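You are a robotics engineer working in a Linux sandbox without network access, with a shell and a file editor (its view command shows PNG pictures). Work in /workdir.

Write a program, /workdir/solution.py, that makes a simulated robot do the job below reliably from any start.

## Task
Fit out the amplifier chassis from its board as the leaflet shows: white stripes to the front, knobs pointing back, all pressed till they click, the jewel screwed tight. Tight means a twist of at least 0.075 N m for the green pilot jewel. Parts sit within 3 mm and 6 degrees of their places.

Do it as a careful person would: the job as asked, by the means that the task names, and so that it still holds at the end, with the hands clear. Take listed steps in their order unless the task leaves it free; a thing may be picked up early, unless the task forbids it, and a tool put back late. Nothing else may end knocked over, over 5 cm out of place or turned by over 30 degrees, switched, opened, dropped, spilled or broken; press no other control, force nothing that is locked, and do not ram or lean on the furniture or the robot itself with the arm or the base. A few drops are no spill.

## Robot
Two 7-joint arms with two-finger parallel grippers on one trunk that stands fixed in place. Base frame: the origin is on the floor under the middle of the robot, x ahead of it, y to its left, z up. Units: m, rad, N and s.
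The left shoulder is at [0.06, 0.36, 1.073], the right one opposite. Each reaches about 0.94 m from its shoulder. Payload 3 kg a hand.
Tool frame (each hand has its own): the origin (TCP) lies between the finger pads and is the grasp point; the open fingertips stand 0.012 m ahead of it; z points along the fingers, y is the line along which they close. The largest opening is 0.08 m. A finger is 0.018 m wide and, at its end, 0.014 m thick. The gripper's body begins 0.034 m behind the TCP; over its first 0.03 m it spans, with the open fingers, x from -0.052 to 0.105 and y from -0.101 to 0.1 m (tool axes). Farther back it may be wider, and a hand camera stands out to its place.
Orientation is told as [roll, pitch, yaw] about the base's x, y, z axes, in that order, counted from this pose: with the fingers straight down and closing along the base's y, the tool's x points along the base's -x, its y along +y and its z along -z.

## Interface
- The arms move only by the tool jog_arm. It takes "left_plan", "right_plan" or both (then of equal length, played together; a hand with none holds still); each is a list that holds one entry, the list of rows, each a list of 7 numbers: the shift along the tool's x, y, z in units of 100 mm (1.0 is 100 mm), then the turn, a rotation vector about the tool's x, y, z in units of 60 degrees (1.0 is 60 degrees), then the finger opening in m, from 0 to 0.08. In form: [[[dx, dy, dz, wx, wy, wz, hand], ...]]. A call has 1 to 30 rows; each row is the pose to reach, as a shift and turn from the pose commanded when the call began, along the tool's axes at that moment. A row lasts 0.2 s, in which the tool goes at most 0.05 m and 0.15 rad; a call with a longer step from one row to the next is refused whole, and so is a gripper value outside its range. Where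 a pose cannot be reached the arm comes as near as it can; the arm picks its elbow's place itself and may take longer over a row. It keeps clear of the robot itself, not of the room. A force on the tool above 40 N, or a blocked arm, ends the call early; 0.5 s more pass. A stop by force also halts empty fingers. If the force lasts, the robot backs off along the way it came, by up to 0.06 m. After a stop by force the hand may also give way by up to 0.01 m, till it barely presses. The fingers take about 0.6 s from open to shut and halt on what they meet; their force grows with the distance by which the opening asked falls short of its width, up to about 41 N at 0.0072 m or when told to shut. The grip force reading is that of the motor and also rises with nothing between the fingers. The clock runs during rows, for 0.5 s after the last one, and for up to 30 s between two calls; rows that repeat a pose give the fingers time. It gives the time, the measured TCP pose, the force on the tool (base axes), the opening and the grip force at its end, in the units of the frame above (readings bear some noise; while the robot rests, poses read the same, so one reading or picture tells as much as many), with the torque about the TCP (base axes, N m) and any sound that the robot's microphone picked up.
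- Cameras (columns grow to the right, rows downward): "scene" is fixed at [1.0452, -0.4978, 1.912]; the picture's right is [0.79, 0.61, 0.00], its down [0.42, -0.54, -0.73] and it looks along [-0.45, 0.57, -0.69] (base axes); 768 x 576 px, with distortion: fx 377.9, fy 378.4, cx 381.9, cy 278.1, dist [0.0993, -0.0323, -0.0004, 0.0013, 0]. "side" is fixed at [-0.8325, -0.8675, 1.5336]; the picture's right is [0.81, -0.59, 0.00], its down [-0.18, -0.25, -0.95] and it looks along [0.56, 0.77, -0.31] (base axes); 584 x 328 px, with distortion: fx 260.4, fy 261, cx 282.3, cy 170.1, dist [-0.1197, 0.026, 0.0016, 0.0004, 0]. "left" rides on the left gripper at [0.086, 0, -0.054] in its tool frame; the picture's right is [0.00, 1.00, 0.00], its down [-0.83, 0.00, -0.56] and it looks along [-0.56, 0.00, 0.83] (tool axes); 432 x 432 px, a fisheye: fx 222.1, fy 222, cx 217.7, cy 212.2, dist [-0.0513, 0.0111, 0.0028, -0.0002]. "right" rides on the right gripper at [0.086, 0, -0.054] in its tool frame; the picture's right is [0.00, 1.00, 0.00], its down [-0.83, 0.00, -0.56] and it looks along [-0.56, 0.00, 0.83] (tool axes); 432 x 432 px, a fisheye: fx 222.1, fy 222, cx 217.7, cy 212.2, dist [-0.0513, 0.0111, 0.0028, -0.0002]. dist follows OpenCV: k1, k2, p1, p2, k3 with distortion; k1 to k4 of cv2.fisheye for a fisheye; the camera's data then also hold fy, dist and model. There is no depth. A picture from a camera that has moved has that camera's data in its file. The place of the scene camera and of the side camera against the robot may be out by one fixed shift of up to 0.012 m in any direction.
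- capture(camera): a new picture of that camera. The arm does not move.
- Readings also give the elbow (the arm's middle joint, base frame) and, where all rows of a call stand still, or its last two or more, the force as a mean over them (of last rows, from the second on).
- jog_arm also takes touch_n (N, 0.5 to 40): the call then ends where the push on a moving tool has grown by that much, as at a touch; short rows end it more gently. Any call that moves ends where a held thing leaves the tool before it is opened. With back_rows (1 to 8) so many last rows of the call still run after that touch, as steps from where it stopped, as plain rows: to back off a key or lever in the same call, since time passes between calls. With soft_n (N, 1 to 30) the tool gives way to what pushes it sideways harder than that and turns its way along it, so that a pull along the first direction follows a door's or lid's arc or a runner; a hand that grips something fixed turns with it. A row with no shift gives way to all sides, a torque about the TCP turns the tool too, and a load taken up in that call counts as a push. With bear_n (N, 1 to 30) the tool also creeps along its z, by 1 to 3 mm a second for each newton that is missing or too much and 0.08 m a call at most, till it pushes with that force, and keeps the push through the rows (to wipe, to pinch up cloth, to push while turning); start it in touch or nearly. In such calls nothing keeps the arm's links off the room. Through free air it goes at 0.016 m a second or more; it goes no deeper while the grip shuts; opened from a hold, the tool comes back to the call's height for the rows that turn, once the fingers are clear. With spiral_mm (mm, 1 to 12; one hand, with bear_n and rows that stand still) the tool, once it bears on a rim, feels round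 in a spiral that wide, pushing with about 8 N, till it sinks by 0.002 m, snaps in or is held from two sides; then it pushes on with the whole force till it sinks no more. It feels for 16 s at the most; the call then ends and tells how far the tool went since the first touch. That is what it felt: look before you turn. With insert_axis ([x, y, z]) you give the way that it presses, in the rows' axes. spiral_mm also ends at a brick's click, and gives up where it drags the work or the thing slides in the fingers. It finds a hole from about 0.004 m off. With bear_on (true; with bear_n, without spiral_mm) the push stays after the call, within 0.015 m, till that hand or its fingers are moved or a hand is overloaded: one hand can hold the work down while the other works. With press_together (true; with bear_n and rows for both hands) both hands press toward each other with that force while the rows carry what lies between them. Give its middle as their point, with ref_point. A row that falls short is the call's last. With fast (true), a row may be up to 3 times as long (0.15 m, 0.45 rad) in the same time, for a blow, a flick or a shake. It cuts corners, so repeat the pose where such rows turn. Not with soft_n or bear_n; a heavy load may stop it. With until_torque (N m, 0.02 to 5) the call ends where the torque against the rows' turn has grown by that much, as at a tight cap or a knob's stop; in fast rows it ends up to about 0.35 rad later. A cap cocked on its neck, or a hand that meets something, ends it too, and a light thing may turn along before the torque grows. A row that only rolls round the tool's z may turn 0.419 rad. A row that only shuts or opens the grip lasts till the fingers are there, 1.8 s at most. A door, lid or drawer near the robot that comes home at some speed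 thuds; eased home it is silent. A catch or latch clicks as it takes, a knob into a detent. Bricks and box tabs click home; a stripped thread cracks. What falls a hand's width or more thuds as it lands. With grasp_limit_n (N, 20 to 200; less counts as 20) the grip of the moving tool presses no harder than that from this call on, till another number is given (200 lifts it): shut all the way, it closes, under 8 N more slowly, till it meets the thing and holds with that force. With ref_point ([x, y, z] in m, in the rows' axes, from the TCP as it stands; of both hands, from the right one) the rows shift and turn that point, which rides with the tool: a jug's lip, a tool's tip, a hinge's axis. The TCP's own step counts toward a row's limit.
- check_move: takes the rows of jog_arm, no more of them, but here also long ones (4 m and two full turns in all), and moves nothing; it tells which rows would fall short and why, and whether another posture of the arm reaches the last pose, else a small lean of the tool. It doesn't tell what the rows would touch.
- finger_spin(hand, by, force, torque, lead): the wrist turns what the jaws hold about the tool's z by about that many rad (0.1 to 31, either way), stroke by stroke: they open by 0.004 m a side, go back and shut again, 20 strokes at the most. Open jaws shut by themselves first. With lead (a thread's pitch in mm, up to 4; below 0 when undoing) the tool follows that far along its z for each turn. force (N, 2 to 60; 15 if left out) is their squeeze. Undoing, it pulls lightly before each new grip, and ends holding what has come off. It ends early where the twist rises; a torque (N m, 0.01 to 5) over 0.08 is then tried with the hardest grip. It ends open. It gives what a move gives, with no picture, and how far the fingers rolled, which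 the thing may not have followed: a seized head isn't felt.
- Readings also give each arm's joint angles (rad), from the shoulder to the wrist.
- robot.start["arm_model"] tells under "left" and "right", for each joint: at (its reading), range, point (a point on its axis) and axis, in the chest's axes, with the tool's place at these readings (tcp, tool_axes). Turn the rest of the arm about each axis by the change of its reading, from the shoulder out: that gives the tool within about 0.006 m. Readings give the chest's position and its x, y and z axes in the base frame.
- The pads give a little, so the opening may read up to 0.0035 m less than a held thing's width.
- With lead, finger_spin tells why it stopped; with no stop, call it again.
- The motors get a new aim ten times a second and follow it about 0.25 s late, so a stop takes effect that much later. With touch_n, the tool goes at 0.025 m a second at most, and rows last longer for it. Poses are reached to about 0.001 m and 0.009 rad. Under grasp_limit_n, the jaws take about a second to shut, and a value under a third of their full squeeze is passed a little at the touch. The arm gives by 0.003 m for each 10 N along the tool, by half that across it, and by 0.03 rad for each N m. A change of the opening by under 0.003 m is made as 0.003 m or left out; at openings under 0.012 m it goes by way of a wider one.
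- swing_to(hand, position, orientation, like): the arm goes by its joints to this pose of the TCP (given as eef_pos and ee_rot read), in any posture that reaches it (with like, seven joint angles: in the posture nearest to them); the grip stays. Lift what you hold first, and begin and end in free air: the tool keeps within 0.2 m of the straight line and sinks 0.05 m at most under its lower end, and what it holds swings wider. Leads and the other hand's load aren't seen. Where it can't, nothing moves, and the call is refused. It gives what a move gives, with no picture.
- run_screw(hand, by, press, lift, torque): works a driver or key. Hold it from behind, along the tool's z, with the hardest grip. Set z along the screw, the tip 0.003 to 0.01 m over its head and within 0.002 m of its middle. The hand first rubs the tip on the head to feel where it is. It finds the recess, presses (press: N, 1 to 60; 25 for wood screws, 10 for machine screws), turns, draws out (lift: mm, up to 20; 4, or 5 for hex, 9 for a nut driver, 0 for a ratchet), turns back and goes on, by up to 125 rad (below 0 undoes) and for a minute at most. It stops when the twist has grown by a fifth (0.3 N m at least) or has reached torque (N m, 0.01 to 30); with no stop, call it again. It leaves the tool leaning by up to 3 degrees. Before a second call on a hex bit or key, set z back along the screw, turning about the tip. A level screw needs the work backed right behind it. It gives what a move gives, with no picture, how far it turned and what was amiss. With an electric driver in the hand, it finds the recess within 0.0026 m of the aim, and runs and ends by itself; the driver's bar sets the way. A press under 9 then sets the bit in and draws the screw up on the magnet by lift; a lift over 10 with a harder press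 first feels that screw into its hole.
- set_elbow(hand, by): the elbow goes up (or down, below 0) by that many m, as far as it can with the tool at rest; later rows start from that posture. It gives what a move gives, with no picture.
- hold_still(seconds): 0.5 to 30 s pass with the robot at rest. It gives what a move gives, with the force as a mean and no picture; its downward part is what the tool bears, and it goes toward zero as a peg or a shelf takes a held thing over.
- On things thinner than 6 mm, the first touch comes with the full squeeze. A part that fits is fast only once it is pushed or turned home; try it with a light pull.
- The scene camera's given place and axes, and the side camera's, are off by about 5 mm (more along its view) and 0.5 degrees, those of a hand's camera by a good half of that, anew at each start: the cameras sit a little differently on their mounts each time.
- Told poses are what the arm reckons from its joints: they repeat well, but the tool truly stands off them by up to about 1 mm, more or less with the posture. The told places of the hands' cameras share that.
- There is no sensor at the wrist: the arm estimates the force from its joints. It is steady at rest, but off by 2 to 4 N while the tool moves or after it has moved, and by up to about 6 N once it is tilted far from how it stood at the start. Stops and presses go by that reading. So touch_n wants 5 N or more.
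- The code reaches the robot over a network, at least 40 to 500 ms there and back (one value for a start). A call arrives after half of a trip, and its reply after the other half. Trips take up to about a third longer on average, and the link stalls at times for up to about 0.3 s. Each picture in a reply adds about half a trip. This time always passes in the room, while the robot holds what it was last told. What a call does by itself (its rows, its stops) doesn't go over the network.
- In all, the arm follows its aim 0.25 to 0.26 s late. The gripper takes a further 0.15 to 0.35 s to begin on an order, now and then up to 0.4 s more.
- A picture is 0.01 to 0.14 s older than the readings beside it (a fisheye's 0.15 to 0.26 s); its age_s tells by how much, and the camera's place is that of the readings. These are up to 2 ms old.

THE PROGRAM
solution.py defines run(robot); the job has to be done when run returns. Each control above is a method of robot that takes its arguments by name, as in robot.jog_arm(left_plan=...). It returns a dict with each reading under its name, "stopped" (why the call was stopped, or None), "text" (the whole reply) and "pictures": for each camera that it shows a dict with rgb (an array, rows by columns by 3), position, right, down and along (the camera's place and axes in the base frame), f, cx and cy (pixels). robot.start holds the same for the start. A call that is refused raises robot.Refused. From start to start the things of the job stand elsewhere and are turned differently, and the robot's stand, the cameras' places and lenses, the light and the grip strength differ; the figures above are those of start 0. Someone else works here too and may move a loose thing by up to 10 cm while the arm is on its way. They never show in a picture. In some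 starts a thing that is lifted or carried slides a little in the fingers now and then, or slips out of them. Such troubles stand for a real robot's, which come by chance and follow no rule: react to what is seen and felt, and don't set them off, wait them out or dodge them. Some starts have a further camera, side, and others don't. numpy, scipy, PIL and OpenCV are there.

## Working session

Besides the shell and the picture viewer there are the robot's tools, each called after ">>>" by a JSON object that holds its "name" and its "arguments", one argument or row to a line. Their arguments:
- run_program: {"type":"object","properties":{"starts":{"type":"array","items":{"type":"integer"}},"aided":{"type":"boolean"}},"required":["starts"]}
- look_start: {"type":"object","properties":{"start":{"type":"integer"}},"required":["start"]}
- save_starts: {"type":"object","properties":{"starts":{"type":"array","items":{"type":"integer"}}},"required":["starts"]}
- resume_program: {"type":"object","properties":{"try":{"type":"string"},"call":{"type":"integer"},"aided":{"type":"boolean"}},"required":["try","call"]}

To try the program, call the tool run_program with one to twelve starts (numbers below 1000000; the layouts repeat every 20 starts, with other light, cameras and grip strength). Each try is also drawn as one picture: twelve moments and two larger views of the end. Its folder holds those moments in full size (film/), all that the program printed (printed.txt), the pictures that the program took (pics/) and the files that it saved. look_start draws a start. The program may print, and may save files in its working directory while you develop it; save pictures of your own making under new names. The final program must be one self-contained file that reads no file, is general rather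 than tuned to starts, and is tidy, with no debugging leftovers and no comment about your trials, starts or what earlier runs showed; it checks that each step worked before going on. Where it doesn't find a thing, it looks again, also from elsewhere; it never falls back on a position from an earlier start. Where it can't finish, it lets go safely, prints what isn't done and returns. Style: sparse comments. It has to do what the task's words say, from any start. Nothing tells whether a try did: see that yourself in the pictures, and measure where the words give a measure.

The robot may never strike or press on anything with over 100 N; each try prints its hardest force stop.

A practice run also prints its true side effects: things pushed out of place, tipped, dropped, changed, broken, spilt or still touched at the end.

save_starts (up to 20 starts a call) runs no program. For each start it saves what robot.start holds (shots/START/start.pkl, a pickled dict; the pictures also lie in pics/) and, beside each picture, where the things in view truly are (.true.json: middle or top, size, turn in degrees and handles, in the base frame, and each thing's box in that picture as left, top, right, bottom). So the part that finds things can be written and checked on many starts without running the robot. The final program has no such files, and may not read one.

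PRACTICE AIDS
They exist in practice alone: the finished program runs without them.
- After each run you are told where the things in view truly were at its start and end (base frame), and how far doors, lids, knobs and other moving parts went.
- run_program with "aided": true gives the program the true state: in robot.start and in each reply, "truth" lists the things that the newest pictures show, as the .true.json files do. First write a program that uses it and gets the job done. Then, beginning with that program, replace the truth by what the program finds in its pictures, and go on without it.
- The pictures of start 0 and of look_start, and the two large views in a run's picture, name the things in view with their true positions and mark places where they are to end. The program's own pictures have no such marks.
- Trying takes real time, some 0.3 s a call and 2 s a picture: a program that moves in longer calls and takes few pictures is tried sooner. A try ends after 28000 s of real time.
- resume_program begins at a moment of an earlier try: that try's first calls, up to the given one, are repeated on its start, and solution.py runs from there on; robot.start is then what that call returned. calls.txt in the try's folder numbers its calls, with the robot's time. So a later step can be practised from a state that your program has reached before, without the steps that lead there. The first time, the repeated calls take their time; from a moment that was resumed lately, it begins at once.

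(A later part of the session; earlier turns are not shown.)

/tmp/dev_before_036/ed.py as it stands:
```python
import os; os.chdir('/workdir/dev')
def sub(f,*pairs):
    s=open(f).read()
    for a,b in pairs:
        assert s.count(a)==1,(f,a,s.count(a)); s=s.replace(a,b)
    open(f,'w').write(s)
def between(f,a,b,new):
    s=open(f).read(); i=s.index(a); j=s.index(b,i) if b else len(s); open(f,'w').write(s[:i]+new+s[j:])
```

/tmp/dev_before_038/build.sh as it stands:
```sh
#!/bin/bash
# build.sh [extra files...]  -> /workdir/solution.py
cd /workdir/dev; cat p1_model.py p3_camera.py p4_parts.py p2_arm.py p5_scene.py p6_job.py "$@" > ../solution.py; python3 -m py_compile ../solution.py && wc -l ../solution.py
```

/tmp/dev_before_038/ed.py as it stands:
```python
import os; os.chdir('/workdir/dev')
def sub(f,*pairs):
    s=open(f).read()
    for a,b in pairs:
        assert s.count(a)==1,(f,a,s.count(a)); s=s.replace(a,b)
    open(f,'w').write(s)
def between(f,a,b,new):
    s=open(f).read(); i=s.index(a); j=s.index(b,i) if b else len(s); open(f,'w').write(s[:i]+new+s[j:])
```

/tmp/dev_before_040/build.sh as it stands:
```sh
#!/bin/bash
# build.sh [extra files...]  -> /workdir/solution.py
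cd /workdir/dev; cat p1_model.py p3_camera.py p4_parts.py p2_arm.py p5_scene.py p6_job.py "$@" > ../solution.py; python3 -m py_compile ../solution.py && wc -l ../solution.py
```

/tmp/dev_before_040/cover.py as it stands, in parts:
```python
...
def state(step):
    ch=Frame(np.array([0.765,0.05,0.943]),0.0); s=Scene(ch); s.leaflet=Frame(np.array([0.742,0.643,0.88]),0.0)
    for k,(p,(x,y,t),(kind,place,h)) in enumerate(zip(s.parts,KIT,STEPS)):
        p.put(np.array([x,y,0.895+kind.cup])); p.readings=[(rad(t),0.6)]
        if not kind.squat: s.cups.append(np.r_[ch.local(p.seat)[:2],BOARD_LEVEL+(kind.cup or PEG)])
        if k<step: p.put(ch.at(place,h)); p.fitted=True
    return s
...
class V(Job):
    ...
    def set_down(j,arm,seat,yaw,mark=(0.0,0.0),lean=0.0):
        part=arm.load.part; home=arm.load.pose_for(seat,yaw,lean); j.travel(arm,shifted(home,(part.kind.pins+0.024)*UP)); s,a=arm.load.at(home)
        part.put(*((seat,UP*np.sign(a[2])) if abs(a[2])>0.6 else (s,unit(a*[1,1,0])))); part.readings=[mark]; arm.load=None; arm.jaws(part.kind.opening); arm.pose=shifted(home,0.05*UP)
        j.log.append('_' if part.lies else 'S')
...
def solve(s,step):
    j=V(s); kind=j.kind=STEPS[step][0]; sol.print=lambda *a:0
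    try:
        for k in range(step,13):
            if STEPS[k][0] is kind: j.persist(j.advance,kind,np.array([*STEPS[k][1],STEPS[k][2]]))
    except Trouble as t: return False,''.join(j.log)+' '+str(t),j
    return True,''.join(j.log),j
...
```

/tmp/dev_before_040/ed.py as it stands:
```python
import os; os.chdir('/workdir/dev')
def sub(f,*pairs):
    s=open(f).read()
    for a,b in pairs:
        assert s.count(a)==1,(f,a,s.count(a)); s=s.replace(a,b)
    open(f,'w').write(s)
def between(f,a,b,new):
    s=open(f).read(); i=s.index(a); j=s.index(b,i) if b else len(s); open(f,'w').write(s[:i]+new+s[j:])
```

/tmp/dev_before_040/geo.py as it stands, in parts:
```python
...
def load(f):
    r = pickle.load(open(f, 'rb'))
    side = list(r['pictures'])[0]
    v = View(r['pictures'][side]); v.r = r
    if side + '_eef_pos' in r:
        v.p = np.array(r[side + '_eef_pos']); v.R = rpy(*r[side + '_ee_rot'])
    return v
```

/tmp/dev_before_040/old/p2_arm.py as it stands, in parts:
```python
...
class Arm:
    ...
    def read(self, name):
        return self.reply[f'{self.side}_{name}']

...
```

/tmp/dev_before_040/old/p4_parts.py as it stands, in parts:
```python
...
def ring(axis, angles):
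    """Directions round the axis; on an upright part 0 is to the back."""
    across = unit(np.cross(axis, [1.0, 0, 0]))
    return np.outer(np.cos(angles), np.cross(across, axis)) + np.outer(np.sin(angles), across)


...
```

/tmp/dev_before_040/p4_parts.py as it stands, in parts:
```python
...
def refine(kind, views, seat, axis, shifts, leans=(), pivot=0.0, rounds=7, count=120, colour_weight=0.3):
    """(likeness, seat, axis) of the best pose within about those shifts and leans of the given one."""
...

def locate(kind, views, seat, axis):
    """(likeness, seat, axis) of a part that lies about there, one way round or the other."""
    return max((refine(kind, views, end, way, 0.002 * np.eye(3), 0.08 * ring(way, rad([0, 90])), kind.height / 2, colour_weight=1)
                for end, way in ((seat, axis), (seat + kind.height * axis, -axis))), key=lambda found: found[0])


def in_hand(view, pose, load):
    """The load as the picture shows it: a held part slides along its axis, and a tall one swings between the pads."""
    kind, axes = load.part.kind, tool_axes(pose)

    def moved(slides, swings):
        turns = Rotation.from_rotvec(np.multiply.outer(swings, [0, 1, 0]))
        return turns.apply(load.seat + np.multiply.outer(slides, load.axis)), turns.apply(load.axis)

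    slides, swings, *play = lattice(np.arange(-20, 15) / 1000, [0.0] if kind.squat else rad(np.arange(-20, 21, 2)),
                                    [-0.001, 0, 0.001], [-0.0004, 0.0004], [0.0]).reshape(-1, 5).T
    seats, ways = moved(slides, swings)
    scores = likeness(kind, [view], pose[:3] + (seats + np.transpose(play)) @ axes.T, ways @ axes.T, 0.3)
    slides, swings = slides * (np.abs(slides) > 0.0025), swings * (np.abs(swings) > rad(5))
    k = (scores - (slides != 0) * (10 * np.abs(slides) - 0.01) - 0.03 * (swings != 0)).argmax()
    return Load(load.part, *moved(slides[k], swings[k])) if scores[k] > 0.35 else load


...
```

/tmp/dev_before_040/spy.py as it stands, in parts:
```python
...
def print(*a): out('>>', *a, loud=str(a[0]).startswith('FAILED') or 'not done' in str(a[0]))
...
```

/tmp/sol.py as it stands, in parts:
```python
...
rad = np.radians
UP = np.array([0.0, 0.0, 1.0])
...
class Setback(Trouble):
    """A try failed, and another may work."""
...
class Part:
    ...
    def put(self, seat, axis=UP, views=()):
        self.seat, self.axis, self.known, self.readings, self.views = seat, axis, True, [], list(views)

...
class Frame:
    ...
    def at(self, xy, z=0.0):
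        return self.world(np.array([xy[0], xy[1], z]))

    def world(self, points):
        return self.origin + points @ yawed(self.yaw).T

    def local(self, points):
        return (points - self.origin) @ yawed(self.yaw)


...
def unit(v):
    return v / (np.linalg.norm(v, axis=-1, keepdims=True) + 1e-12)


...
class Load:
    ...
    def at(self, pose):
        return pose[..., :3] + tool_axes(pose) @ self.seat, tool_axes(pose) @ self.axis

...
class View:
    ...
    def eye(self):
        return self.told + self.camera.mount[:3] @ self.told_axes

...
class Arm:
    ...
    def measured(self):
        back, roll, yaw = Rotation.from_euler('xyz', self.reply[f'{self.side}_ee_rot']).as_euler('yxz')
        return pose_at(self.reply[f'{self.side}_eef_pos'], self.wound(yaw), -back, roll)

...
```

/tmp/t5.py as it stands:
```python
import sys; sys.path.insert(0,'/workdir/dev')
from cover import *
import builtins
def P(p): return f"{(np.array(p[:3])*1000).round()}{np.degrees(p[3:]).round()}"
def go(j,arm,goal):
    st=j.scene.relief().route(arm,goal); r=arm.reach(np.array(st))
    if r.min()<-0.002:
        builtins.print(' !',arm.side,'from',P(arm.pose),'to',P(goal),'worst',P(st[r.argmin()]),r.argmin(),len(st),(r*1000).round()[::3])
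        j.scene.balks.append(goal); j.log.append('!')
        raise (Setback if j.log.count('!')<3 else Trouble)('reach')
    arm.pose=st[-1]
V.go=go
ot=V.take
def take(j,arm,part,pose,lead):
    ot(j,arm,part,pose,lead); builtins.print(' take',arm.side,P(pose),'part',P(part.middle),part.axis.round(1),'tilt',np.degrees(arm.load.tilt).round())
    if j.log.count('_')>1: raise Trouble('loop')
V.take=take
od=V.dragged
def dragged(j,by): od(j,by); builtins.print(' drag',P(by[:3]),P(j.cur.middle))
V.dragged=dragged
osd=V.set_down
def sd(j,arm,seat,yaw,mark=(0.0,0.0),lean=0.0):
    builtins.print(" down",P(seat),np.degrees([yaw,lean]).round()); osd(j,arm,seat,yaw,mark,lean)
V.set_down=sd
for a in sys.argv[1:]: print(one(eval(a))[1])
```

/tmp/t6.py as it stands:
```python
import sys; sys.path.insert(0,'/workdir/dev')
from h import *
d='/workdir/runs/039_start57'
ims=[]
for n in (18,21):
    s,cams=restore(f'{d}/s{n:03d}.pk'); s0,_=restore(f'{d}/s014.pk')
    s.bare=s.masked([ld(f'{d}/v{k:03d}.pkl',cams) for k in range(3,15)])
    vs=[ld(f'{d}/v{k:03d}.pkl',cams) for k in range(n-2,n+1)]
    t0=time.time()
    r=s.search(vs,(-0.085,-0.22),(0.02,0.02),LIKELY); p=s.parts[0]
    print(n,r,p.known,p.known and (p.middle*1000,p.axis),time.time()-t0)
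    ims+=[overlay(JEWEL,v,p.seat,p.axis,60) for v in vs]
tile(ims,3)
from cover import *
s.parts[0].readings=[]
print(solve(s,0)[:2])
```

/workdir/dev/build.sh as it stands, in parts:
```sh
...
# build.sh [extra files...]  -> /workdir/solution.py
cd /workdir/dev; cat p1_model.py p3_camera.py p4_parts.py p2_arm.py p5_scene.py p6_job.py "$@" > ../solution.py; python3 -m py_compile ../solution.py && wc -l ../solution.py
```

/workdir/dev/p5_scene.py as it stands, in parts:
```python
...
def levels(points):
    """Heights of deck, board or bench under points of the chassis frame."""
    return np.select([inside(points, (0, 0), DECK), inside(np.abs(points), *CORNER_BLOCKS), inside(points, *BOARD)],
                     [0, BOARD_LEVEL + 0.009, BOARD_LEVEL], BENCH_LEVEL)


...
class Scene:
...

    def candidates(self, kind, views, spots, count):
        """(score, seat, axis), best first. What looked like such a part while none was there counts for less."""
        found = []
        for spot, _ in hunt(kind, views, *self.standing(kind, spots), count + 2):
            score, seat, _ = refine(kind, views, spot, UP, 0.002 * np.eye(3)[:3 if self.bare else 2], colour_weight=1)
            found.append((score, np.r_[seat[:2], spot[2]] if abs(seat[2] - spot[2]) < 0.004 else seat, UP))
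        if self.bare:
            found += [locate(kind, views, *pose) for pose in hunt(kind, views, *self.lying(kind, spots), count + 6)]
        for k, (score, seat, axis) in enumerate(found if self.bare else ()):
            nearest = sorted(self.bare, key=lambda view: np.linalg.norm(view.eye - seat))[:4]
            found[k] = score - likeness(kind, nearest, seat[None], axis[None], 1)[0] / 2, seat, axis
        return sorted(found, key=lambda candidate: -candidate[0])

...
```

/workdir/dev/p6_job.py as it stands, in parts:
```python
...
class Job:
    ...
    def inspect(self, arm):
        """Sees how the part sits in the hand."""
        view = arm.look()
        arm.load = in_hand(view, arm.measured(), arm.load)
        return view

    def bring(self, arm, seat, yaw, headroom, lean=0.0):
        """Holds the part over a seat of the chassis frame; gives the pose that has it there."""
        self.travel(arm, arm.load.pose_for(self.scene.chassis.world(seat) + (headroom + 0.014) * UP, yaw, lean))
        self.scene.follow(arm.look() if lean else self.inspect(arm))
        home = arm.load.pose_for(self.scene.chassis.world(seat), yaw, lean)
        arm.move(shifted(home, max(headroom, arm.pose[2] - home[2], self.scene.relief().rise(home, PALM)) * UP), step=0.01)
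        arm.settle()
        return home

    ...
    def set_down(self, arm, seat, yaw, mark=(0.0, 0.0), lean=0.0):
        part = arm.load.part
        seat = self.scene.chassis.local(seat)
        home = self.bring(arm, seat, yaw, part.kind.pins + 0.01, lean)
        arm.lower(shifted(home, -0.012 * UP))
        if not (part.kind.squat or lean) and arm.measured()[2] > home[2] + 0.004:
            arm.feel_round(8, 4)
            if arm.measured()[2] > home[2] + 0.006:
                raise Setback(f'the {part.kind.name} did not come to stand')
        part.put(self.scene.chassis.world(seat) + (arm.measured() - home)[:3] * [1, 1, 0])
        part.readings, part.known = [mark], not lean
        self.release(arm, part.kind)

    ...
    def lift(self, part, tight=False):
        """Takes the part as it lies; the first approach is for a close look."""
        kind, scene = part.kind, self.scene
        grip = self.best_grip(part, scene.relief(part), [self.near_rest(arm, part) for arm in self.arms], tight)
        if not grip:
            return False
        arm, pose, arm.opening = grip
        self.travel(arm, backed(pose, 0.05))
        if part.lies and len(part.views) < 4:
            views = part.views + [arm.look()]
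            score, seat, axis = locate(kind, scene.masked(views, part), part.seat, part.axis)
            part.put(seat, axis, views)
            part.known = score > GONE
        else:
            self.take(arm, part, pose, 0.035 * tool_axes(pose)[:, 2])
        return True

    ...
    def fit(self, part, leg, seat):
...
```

View /tmp/m.png

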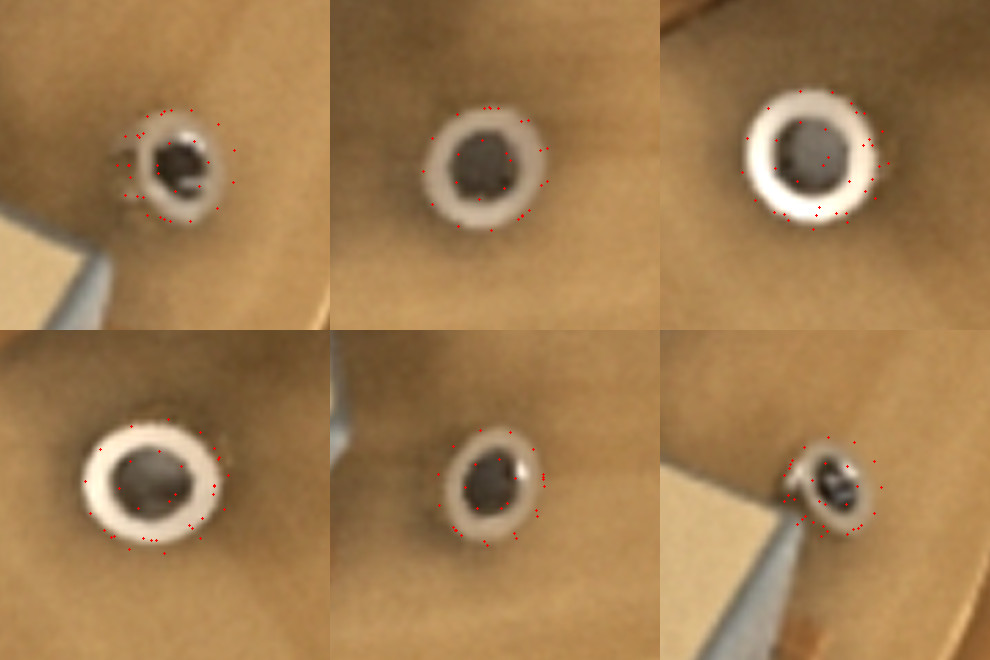

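```bash
cd /workdir/dev; cat > /tmp/t7.py <<'E'
import sys; sys.argv=sys.argv[:1]
exec(open('/tmp/t5.py').read().replace("j.log.count('_')>1","j.log.count('_')>5"))
for mid,ax in [((.678,-.174,.904),(.2,-.54,-.82)),((.678,-.174,.904),(.58,0,-.82)),((.678,-.174,.904),(-.58,0,-.82)),((.678,-.25,.904),(0,.58,-.82)),((.70,-.20,.904),(-.4,.4,-.82)),((.70,.0,.952),(-.4,.4,-.82)),((.70,.0,.952),(.4,.4,-.82))]:
    s=state(0); ax=unit(np.array(ax)); s.parts[0].put(np.array(mid)-ax*0.0085,ax)
    print(solve(s,0)[:2])
E
python3 /tmp/t7.py 2>&1 | cut -c1-200
```

```text
 take right [ 676. -174.  916.][ 96.   0. -10.] part [ 678. -174.  904.][] [ 0.2 -0.5 -0.8] tilt -146.0
 down [697.  45. 943.][] [ -50. -116.]
 take left [696.  46. 960.][-50.  40.   0.] part [696.  46. 960.][] [-0.6  0.8 -0. ] tilt -50.0
(False, 'L_L there is no room to put the jewel down')
 take right [ 678. -175.  916.][172.   0.  -6.] part [ 678. -174.  904.][] [ 0.6  0.  -0.8] tilt -145.0
 down [697.  45. 943.][] [ -50. -115.]
 take right [696.  46. 960.][-50.  40.   0.] part [696.  46. 960.][] [-0.6  0.8 -0. ] tilt -50.0
(False, 'L_L there is no room to put the jewel down')
 take right [ 677. -177.  916.][17. 10. 11.] part [ 678. -174.  904.][] [-0.6  0.  -0.8] tilt -136.0
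 down [697.  45. 943.][] [ -50. -106.]
 take left [696.  47. 960.][-50.  40.   0.] part [697.  45. 958.][] [-0.6  0.8 -0. ] tilt -50.0
(False, 'L_L there is no room to put the jewel down')
 take right [ 676. -251.  916.][-73.   0.  11.] part [ 678. -250.  904.][] [ 0.   0.6 -0.8] tilt -146.0
 down [697.  45. 943.][] [ -50. -116.]
 take left [696.  46. 960.][-50.  40.   0.] part [696.  46. 960.][] [-0.6  0.8 -0. ] tilt -50.0
(False, 'L_L there is no room to put the jewel down')
 take left [ 696. -199.  915.][-36.  20.   6.] part [ 700. -200.  904.][] [-0.4  0.4 -0.8] tilt -126.0
 down [697.  75. 943.][] [ 30. -96.]
 take right [694.  73. 960.][30. 40. -0.] part [697.  75. 955.][] [-0.9 -0.5 -0. ] tilt -50.0
 down [697.  45. 943.][] [-50. -20.]
(True, 'L_LSF')
 take left [697.   3. 960.][-45.  30.   0.] part [700.   0. 952.][] [-0.4  0.4 -0.8] tilt -115.0
 down [697.  75. 943.][] [ 25. -85.]
 take left [691.  72. 959.][25. 50. -0.] part [697.  75. 953.][] [-0.9 -0.4  0. ] tilt -40.0
 down [697.  75. 943.][] [ 25. -10.]
(True, 'L_LSF')
 take left [700.  -0. 958.][-135.    0.   -0.] part [700.   0. 952.][] [ 0.4  0.4 -0.8] tilt -145.0
 down [697.  75. 943.][] [  25. -115.]
 take right [696.  75. 960.][25. 40. -0.] part [696.  75. 960.][] [-0.9 -0.4 -0. ] tilt -50.0
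(False, 'L_L there is no room to put the jewel down')
```

```bash
cd /workdir/dev; python3 - <<'E'
import sys; sys.path.insert(0,'/workdir/dev')
from ed import *
sub('cover.py',("part.put(*((seat,UP*np.sign(a[2])) if abs(a[2])>0.6 else (s,unit(a*[1,1,0]))))","k=part.kind; part.put(*((seat+k.height*UP*(a[2]<0),UP*np.sign(a[2])) if abs(a[2])>0.6 else (seat+k.radius*UP-unit(a*[1,1,0])*k.height/2,unit(a*[1,1,0]))))"))
E
python3 /tmp/t7.py 2>&1 | cut -c1-200
```

```text
 take right [ 676. -174.  916.][ 96.   0. -10.] part [ 678. -174.  904.][] [ 0.2 -0.5 -0.8] tilt -146.0
 down [697.  45. 943.][] [ -50. -116.]
 take right [693.  49. 960.][-50.  40.   0.] part [697.  45. 953.][] [-0.6  0.8 -0. ] tilt -50.0
 down [697.  45. 943.][] [-50. -20.]
(True, 'L_LSF')
 take right [ 678. -175.  916.][172.   0.  -6.] part [ 678. -174.  904.][] [ 0.6  0.  -0.8] tilt -145.0
 down [697.  45. 943.][] [ -50. -115.]
 take right [693.  49. 960.][-50.  40.   0.] part [697.  45. 953.][] [-0.6  0.8 -0. ] tilt -50.0
 down [697.  45. 943.][] [-50. -20.]
(True, 'L_LSF')
 take right [ 677. -177.  916.][17. 10. 11.] part [ 678. -174.  904.][] [-0.6  0.  -0.8] tilt -136.0
 down [697.  45. 943.][] [ -50. -106.]
 take left [693.  49. 960.][-50.  40.   0.] part [697.  45. 953.][] [-0.6  0.8 -0. ] tilt -50.0
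 down [697.  75. 943.][] [ 25. -20.]
(True, 'L_LSF')
 take right [ 676. -251.  916.][-73.   0.  11.] part [ 678. -250.  904.][] [ 0.   0.6 -0.8] tilt -146.0
 down [697.  45. 943.][] [ -50. -116.]
 take left [693.  49. 960.][-50.  40.   0.] part [697.  45. 953.][] [-0.6  0.8 -0. ] tilt -50.0
 down [697.  75. 943.][] [ 25. -20.]
(True, 'L_LSF')
 take left [ 696. -199.  915.][-36.  20.   6.] part [ 700. -200.  904.][] [-0.4  0.4 -0.8] tilt -126.0
 down [697.  75. 943.][] [ 30. -96.]
 take right [692.  72. 960.][30. 40. -0.] part [697.  75. 953.][] [-0.9 -0.5 -0. ] tilt -50.0
 down [697.  45. 943.][] [-50. -20.]
(True, 'L_LSF')
 take left [697.   3. 960.][-45.  30.   0.] part [700.   0. 952.][] [-0.4  0.4 -0.8] tilt -115.0
 down [697.  75. 943.][] [ 25. -85.]
 take left [691.  72. 959.][25. 50. -0.] part [697.  75. 953.][] [-0.9 -0.4  0. ] tilt -40.0
 down [697.  75. 943.][] [ 25. -10.]
(True, 'L_LSF')
 take left [700.  -0. 958.][-135.    0.   -0.] part [700.   0. 952.][] [ 0.4  0.4 -0.8] tilt -145.0
 down [697.  75. 943.][] [  25. -115.]
 take left [691.  72. 959.][25. 50. -0.] part [697.  75. 953.][] [-0.9 -0.4 -0. ] tilt -40.0
 down [697.  75. 943.][] [ 25. -10.]
(True, 'L_LSF')
```

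```bash
cd /workdir/dev; cat > /tmp/e41.py <<'E'
import sys; sys.path.insert(0,'/workdir/dev')
from ed import *
between('p4_parts.py','def locate(','def in_hand(','')
sub('p5_scene.py',
('''    def candidates(self, kind''','''    def locate(self, kind, views, seat, axis):
        """(likeness, seat, axis) of a part that lies about there, one way round or the other; on bare ground it lies flat."""
        fits = [refine(kind, views, end, way, 0.002 * np.eye(3), 0.08 * ring(way, rad([0, 90])), kind.height / 2, colour_weight=1)
                for end, way in ((seat, axis), (seat + kind.height * axis, -axis))]
        score, seat, axis = max(fits, key=lambda fit: fit[0])
        middle = self.chassis.local(seat + axis * kind.height / 2)
        if abs(axis[2]) < 0.18 and middle[2] < levels(middle) + kind.radius + 0.003:
            axis = unit(axis * [1, 1, 0])
        return score, self.chassis.world(middle) - axis * kind.height / 2, axis

    def candidates(self, kind'''),
("found += [locate(kind","found += [self.locate(kind"))
sub('p6_job.py',("= locate(kind, scene.masked","= scene.locate(kind, scene.masked"),
('''            if arm.measured()[2] > home[2] + 0.006:
                raise Setback(f'the {part.kind.name} did not come to stand')''',
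'''            self.inspect(arm)
            foot, axis = arm.load.at(arm.measured())
            if self.scene.chassis.local(foot)[2] > seat[2] + 0.006 or axis[2] < 0.99:
                raise Setback(f'the {part.kind.name} did not come to stand')'''))
E
python3 /tmp/e41.py; grep -n "locate" p*.py spy.py; grep -n "spiral_mm': 4" -B3 -A6 /workdir/runs/039_start5[357]/log.txt | grep -E "set_down|spiral|did not come|FALLEN|inspect|bring" | cut -c15-230 | head -60
```

```text
p5_scene.py:196:    def locate(self, kind, views, seat, axis):
p5_scene.py:213:            found += [self.locate(kind, views, *pose) for pose in hunt(kind, views, *self.lying(kind, spots), count + 6)]
p6_job.py:426:            score, seat, axis = scene.locate(kind, scene.masked(views, part), part.seat, part.axis)
039_start53/log.txt-178- 763.4     bring #65 (1s) home [749.3 289.7 979.5][ 0 15  0] chassis [764.1  49.3 943.5] 0.07
039_start53/log.txt:181: 784.7     . l {'bear_n': 8, 'spiral_mm': 4} [749.9 290.7 991.5] [-0.4, -2.9, 7.0] 0.0309 the left tool went since the first touch: [0.0005, 0.0013, -0.0005] 
039_start53/log.txt-182- 784.7 >> the power valve did not come to stand; trying again
039_start53/log.txt-184- 784.7   set_down 
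039_start53/log.txt-185- 787.8       inspect #66 (0s) tilt 15.0 grip 70.0 err [ 4.4  0.3 -0.9] truth yaw 147 tilt 6
039_start53/log.txt-186- 789.8     bring #66 (1s) home [749.3 289.7 979.5][ 0 15  0] chassis [764.1  49.3 943.5] 0.07
039_start53/log.txt:189: 806.6     . l {'bear_n': 8, 'spiral_mm': 4} [748.7 285.5 980.1] [-0.3, -0.6, -0.3] 0.0309 the left tool went since the first touch: [-0.0006, -0.0046, -0.0112] stopped in row 3 (left hand): i
039_start53/log.txt-190- 809.7 seek #66 (0s) FALLEN [('rectival', [675, 272, 910], 92, 5), ('powerval', [745, 290, 985], 6, 57)]
039_start53/log.txt-391-1731.3 bring #169 (1s) home [ 746.4  194.3 1007.5][19 25  0] chassis [764.6  49.3 943.5] 0.07 truth [764.5  50.  943. ] 0.0
039_start53/log.txt:394:1740.3 . l {'bear_n': 30, 'spiral_mm': 4} [ 747.9  195.2 1007. ] [-2.2, 0.4, 0.9] 0.0329 the left tool went since the first touch: [0.0019, 0.0009, -0.0125] heard: snap stopped in row 3 (left 
039_start53/log.txt-398-1744.2 seek #170 (0s) FALLEN [('rectival', [-4677, -9335, -59993], 75, 69)]
039_start53/log.txt-422-1841.7 bring #179 (0s) home [746.6 -31.  988.5][35  5  0] chassis [764.5  49.  943.5] 0.09 truth [764.5  50.  943. ] 0.0
039_start53/log.txt:425:1850.9 . r {'bear_n': 30, 'spiral_mm': 4} [746.1 -31.5 990.6] [-2.4, -1.3, 2.0] 0.0196 the right tool went since the first touch: [-0.001, -0.0005, -0.0066] heard: snap stopped in row 3 (right
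039_start53/log.txt-429-1854.3 seek #180 (0s) FALLEN [('rectival', [-4677, -9335, -59993], 75, 69)]
039_start55/log.txt-108- 478.5   bring #41 (1s) home [823.5 291.5 979.4][45  5  0] chassis [764.   51.1 943.4] 0.12
039_start55/log.txt:111: 489.1   . l {'bear_n': 8, 'spiral_mm': 4} [827.  289.6 979.4] [-0.1, -0.4, 0.4] 0.03 the left tool went since the first touch: [0.0031, -0.0024, -0.0094] stopped in row 3 (left hand): it sank
039_start55/log.txt-112- 491.7 seek #41 (0s) FALLEN [('powerval', [715, 264, 911], 91, -107)]
039_start55/log.txt-146- 625.7     bring #57 (1s) home [823.6 291.2 979.4][-50  15   0] chassis [764.   50.7 943.4] 0.11
039_start55/log.txt:149: 634.0     . l {'bear_n': 8, 'spiral_mm': 4} [825.3 291.6 979.2] [2.0, 0.2, 1.7] 0.0303 the left tool went since the first touch: [0.0017, 0.0006, -0.0124] stopped in row 3 (left hand): it san
039_start55/log.txt-153- 653.8 set_down 
039_start55/log.txt-154- 661.1     inspect #62 (0s) tilt -0.0 grip 70.0 err [0.3 0.8 0. ] truth yaw 22 tilt 0
039_start55/log.txt-155- 662.6   bring #62 (1s) home [823.6 291.2 979.4][-75   0   0] chassis [764.   50.7 943.4] 0.11
039_start55/log.txt:158: 672.5   . l {'bear_n': 8, 'spiral_mm': 4} [825.1 293.5 979.5] [1.2, 0.7, 2.0] 0.0312 the left tool went since the first touch: [0.0016, 0.0031, -0.0095] stopped in row 3 (left hand): it sank 
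039_start55/log.txt-162- 700.4   inspect #67 (0s) tilt 20.0 grip 70.0 err [-0.4  2.1 -0.8] truth yaw 1 tilt 1
039_start55/log.txt-163- 703.0 bring #67 (1s) home [ 814.5   20.4 1027.4][-55  20   0] chassis [763.9  50.3 943.4] 0.10 truth [764.5  50.  943. ] 0.0
039_start55/log.txt:166: 711.8 . l {'bear_n': 30, 'spiral_mm': 4} [ 815.4   21.  1026.5] [-2.9, 0.0, 2.7] 0.0309 the left tool went since the first touch: [0.0012, 0.001, -0.0129] heard: snap stopped in row 3 (left h
039_start55/log.txt-399-1484.8       inspect #154 (0s) tilt 15.0 grip 36.0 err [ 1.7  1.  -1.5] truth yaw 139 tilt 1
039_start55/log.txt-400-1486.2     bring #154 (1s) home [ 825.2 -281.6  941.4][30 15  0] chassis [764.6  50.6 943.4] 0.10
039_start55/log.txt:402:1491.9     . r {'bear_n': 8, 'spiral_mm': 4} [ 825.9 -281.3  939.6] [2.7, 0.5, 2.0] 0.0195 the right tool went since the first touch: [0.001, -0.0001, -0.0064] stopped in row 3 (right hand): i
039_start55/log.txt-405-1506.1   inspect #156 (0s) tilt -0.0 grip 32.0 err [ 0.4 -0.   0.4] truth yaw 175 tilt 1
039_start55/log.txt-406-1507.5 bring #156 (0s) home [746.7 -84.3 988.4][35  0  0] chassis [764.5  50.7 943.4] 0.11 truth [764.5  50.  943. ] 0.0
039_start55/log.txt-436-1608.7 bring #167 (0s) home [746.4  25.7 997.4][35  0  0] chassis [764.4  50.8 943.4] 0.12 truth [764.5  50.  943. ] 0.0
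039_start55/log.txt:439:1620.2 . l {'bear_n': 30, 'spiral_mm': 4} [746.4  24.9 997. ] [1.1, 1.5, 2.6] 0.0273 the left tool went since the first touch: [0.0001, -0.0014, -0.0098] heard: snap stopped in row 3 (left han
039_start55/log.txt-443-1623.6 seek #168 (0s) FALLEN [('valveshi', [796, -158, 909], 90, -63)]
039_start55/log.txt-540-1988.4 bring #217 (0s) home [746.9 -29.6 997.4][35  0  0] chassis [764.7  50.5 943.4] 0.14 truth [764.5  50.  943. ] 0.0
039_start55/log.txt:543:1999.4 . r {'bear_n': 30, 'spiral_mm': 4} [747.9 -29.3 997.4] [-2.8, -1.0, 1.6] 0.0285 the right tool went since the first touch: [0.0011, 0.0009, -0.0099] heard: snap stopped in row 3 (right 
039_start57/log.txt-278- 908.6     bring #111 (1s) home [749.5 290.  958.9][ 0 15  0] chassis [763.5  50.3 942.9] 0.05 truth [764.5  50.  943. ] 0.0
039_start57/log.txt:281: 916.4     . l {'bear_n': 8, 'spiral_mm': 4} [749.4 289.6 960.6] [-0.6, 3.1, 1.5] 0.0269 the left tool went since the first touch: [0.0002, -0.0004, -0.0089] stopped in row 3 (left hand): it s
039_start57/log.txt-282- 919.0 seek #111 (0s) FALLEN [('powerval', [883, 322, 907], 108, 84), ('pilotjew', [682, -171, 904], 144, -169)]
039_start57/log.txt-445-1457.3       inspect #170 (0s) tilt 15.0 grip 36.0 err [-0.1  0.2 -1.5] truth yaw 117 tilt 8
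039_start57/log.txt-446-1458.6     bring #170 (1s) home [ 823.8 -226.7  940.9][ 5 15  0] chassis [763.9  50.1 942.9] 0.05
039_start57/log.txt:448:1470.8     . r {'bear_n': 8, 'spiral_mm': 4} [ 822.5 -226.8  940.4] [-1.5, -1.0, 0.7] 0.0193 the right tool went since the first touch: [-0.0011, -0.0006, -0.0048] stopped in row 3 (right hand
039_start57/log.txt-449-1473.3 seek #170 (0s) FALLEN [('powerval', [883, 322, 907], 108, 83), ('preamval', [791, -197, 905], 90, -179), ('preamval', [824, -227, 957], 8, 27), ('pilotjew', [682, -171, 904], 144, -169)
039_start57/log.txt-549-1801.1 bring #201 (0s) home [745.8 -84.6 987.9][35  0  0] chassis [763.6  50.5 942.9] 0.06 truth [764.5  50.  943. ] 0.0
039_start57/log.txt:552:1813.7 . r {'bear_n': 30, 'spiral_mm': 4} [746.3 -87.  987.5] [-6.2, -1.0, 4.2] 0.0193 the right tool went since the first touch: [-0.0001, -0.0015, -0.0057] heard: snap stopped in row 3 (righ
039_start57/log.txt-556-1816.0 seek #202 (0s) FALLEN [('powerval', [883, 322, 907], 108, 83), ('pilotjew', [682, -171, 904], 144, -169)]
039_start57/log.txt-570-1865.3 bring #208 (0s) home [745.8  25.2 996.9][35  5  0] chassis [763.8  50.2 942.9] 0.06 truth [764.5  50.  943. ] 0.0
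039_start57/log.txt:573:1889.6 . r {'bear_n': 30, 'spiral_mm': 4} [741.8  24.7 997.2] [0.2, -10.5, 10.2] 0.0274 the right tool went since the first touch: [-0.0039, 0.0002, -0.0006] 
039_start57/log.txt-574-1889.6 inspect #209 (0s) tilt 5.0 grip 52.0 err [-2.5 -2.1 -0.8] truth yaw -12 tilt 4
039_start57/log.txt-579-1897.1 seek #210 (0s) FALLEN [('powerval', [884, 322, 907], 107, 83), ('pilotjew', [682, -171, 904], 144, -169)]
039_start57/log.txt-631-2113.4 bring #229 (0s) home [745.9 -84.9 996.9][30  0  0] chassis [763.8  50.1 942.9] 0.05 truth [764.5  50.  943. ] 0.0
039_start57/log.txt:634:2124.6 . r {'bear_n': 30, 'spiral_mm': 4} [746.4 -85.3 997. ] [-3.6, 0.2, 3.0] 0.0283 the right tool went since the first touch: [0.0009, -0.0008, -0.0096] heard: snap stopped in row 3 (right 
```

```bash
cd /workdir/dev; export OMP_NUM_THREADS=1 OPENBLAS_NUM_THREADS=1; ./build.sh spy.py; time python3 mock.py 2>&1 | tail -5; grep -c fitted /tmp/mock/log.txt; grep -c snap /tmp/mock/log.txt; python3 /tmp/t6.py | head -3; python3 - <<'E'
import ast,re
src=''.join(open(f'/workdir/dev/{n}.py').read() for n in ('p1_model','p3_camera','p4_parts','p2_arm','p5_scene','p6_job'))
t=ast.parse(src); names=set()
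for n in ast.walk(t):
    if isinstance(n,(ast.FunctionDef,ast.ClassDef)): names.add(n.name)
    if isinstance(n,(ast.Import,ast.ImportFrom)): names|={a.asname or a.name for a in n.names}
    if isinstance(n,ast.Name) and isinstance(n.ctx,ast.Store): names.add(n.id)
    if isinstance(n,ast.Attribute) and isinstance(n.ctx,ast.Store): names.add(n.attr)
print([n for n in names if len(re.findall(r'\b'+n+r'\b',src))<2])
print(max(len(l) for l in src.split('\n')), sum(len(l)>130 for l in src.split('\n')), sum(len(l)>120 for l in src.split('\n')))
E
```

```text
1858 ../solution.py
13
12
18 [] True (array([ 678.56, -173.68,  905.3 ]), array([ 0.39, -0.42, -0.82])) 1.3482475280761719
21 [] True (array([ 678.25, -174.92,  903.99]), array([ 0.2 , -0.54, -0.82])) 1.2904784679412842
(True, 'L_LSF')
[]
152 15 43
real	0m15.035s
user	0m14.383s
sys	0m0.648s
```

```bash
cd /workdir/dev; awk 'length>120 {print FILENAME":"FNR": "$0}' p1_model.py p3_camera.py p4_parts.py p2_arm.py p5_scene.py p6_job.py
```

```text
p1_model.py:170:     return lattice(*(np.arange(-round(h / pitch), round(h / pitch) + 1) * pitch for h in (half_x, half_y)), [0.0])[:, :, 0]
p1_model.py:188:     return (seat + heights[:, None, None] * axis + (kind.radius + extra) * ring(axis, rad(np.arange(0, 360, 30)))).reshape(-1, 3)
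p1_model.py:244:                                        for x, z in (((-0.021, 0.023), (-0.033, -0.05)), ((0.02, 0.03), (-0.036, -0.13)))]
p3_camera.py:53:         du, dv = (cv2.Sobel(self.tones * np.float32([1.5, 1.5, 1]), -1, *order, scale=1 / 8) for order in ((1, 0), (0, 1)))
p3_camera.py:156:         peak = [k + (c - a) / (2 * (2 * b - a - c)) for k, (a, b, c) in ((i, match[i - 1:i + 2, j]), (j, match[i, j - 1:j + 2]))]
p4_parts.py:25:     JEWEL: [(5, 0, 'hollow'), (10.5, 0, 'mirror'), (10.5, 9.5, 'mirror'), (8, 10, 'mirror')] + dome(8, 10, 17.4, 'green'),
p4_parts.py:28:     RECTIFIER: [(16, 0, 'hollow'), (16, 22, 'brown'), (15, 22, 'brown'), (15, 56, 'glass')] + dome(15, 56, 68.4, 'chrome'),
p4_parts.py:191:     return wrap(rad(2 * np.average(near, weights=bright)) + np.pi), min(ridge[k], 1.2) * facing[k] ** 4 * 0.02 / (to_eye[k] ** 2).sum()
p4_parts.py:219:         middles = chassis.world(plan_grid(0.14, 0.06, 0.003).reshape(-1, 1, 3) + [0, sign * (BOARD[1][1] + width / 2 + 0.04), BENCH_LEVEL])
p5_scene.py:51:             room[(np.linalg.norm(poses[:, :3] - balk[:3], axis=1) < 0.06) & (np.abs(wrap(poses - balk)[:, 3:]) < rad(17)).all(1)] = 0
p5_scene.py:64:         yaw_paces, tilt_paces = (paces if abs(turn) > rad(least) else paces[:1] for turn, least in zip(way[3:], (70, 30)))
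p5_scene.py:74:             yield line[:, 2].max() + 0.4 * bow + 0.03 * (yaw_pace is not shares) + 10 * short.max() + short.mean(), line[::3]
p5_scene.py:83:         return ([first, first] if first[2] > arm.pose[2] else []) + line + ([line[-1], end] if line[-1][2] > end[2] + 1e-6 else [])
p5_scene.py:119:             heights[(behind > 0.13) | ((behind > 0.055) & (np.abs(MAP[..., 1]) > BOARD[1][1] + 0.04))] = BENCH_LEVEL + 0.25
p5_scene.py:124:             heights = np.where(inside(points, (0.02, 0), (depth / 2 + 0.022, width / 2)), np.maximum(heights, panel), heights)
p5_scene.py:126:                  + [(*p, 0.014, 0.004) for p in SHAFTS] + [(*PILOT, 0.010, 0.007)] + [(*cup, cup[2] - BOARD_LEVEL + 0.002) for cup in self.cups])
p5_scene.py:131:                 discs += [(*p, kind.radius) for p in self.chassis.local(part.seat + np.outer(ends, part.axis) + lean * kind.radius * UP)]
p5_scene.py:158:         """Poses on its side, resting on whatever is highest to either side of its middle; the jewel also rests on its dome."""
p5_scene.py:189:                 if clear and refine(part.kind, clear, part.seat, part.axis, 0.0015 * np.eye(3), rounds=4, count=60, colour_weight=1)[0] < GONE:
p5_scene.py:194:         return (ray[:, 2] < levels(ray)).any() or any((inside(ray, c, h) & (ray[:, 2] < top)).any() for c, h, top in TRANSFORMERS)
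p5_scene.py:197:         """(likeness, seat, axis) of a part that lies about there, one way round or the other; on bare ground it lies flat."""
p5_scene.py:198:         fits = [refine(kind, views, end, way, 0.002 * np.eye(3), 0.08 * ring(way, rad([0, 90])), kind.height / 2, colour_weight=1)
p5_scene.py:213:             found += [self.locate(kind, views, *pose) for pose in hunt(kind, views, *self.lying(kind, spots), count + 6)]
p5_scene.py:229:                 if not missing or any(apart(part.middle, middle) < 0.9 * (kind.radius + part.kind.radius) for part in self.parts
p6_job.py:25:     poses = lattice(*(seat + kind.grip * UP)[:, None], TILTS, YAWS + skew, [0.0])[0, 0, 0, :, :, 0][..., [0, 1, 2, 4, 3, 5]]
p6_job.py:29:     return reached * (room > 0) * (room + 0.004 - 0.0008 * np.abs(YAWS) - 0.002 * np.abs(TILTS)[:, None] - 0.2 * TILTS[:, None] ** 6)
p6_job.py:53:         table = (grips(start, there) + 0.01 * (start[:, :, None] + there[:, :, SUMS])) * (later[SUMS[notches]] > worth - 1e-6)[:, None]
p6_job.py:75:     k, tilt, height, back = lattice(np.arange(len(across)), rad(np.arange(-50, 51, 10)), heights, np.arange(5) * 0.003).reshape(-1, 4).T
p6_job.py:77:     poses = backed(np.c_[part.seat + np.outer(height, part.axis), arm.wound(np.arctan2(-x, y)), tilt, np.arcsin(z)], back[:, None])
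p6_job.py:80:     firm = ((0.012 - back) * crosswise + 0.005 * lengthwise > 0.0029) & (height + back * lengthwise < kind.grip + 0.0105)
p6_job.py:103:     flaw = 0.4 * np.abs(aside) + 0.1 * np.abs(along) + 0.003 * np.abs(tilt) + 0.005 * (tilt != 0) * np.abs(y @ part.axis) + 0.001 * np.abs(yaw)
p6_job.py:162:         offsets = np.insert(lattice(np.arange(-0.12, 0.03, 0.02), np.arange(-0.12, 0.13, 0.02), [0.0], rad([0, 10, 20]), [0.0]).reshape(-1, 5), 3, 0, 1)
p6_job.py:200:             self.scene.chassis, misses = adjust(self.scene.chassis, seen, [arm.camera.mount for arm in self.arms], level)
p6_job.py:232:         """While something is wanted, looks where parts were last seen, all over the board, beside it and at doubtful finds."""
p6_job.py:293:         self.take(arm, part, pose_at(part.seat + kind.grip * UP, leg.take, leg.tilt), -(kind.height - kind.grip + 0.02) * UP)
p6_job.py:308:         arm.move(shifted(home, max(headroom, arm.pose[2] - home[2], self.scene.relief().rise(home, PALM)) * UP), step=0.01)
p6_job.py:413:             options += [(worth[k] + min(room[k], 0.009), arm, poses[k], opening) for k in np.flatnonzero(room > MARGINS[0] * (not tight))]
p6_job.py:447:         to_open = self.scene.chassis.at((-0.085, np.copysign(0.29, self.scene.chassis.local(part.seat)[1]))) - part.middle
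p6_job.py:460:             room = np.min([relief.room(shifted(poses, by), 0.0) for by in np.outer([0, length / 2, length], unit(way))], 0)
p6_job.py:505:         held_at, aside = load.pose_for(meeting, -giver.sign * level, load.tilt - level), np.array([0, -0.17 * giver.sign, 0.03])
p6_job.py:506:         pose = second_grip(giver, held_at, kind.grip + np.array([0, 0.004]), rad([15, 25, 5])) if self.near_rest(taker, part) else None
p6_job.py:560:         return next_leg(self.arms, scene, part, scene.chassis.world(seat), np.pi if hidden else part.mark()[0], not hidden)
p6_job.py:580:             score, seat, _ = refine(part.kind, views, part.seat, UP, 0.001 * np.eye(3)[:2], rounds=4, count=60, colour_weight=1)
```

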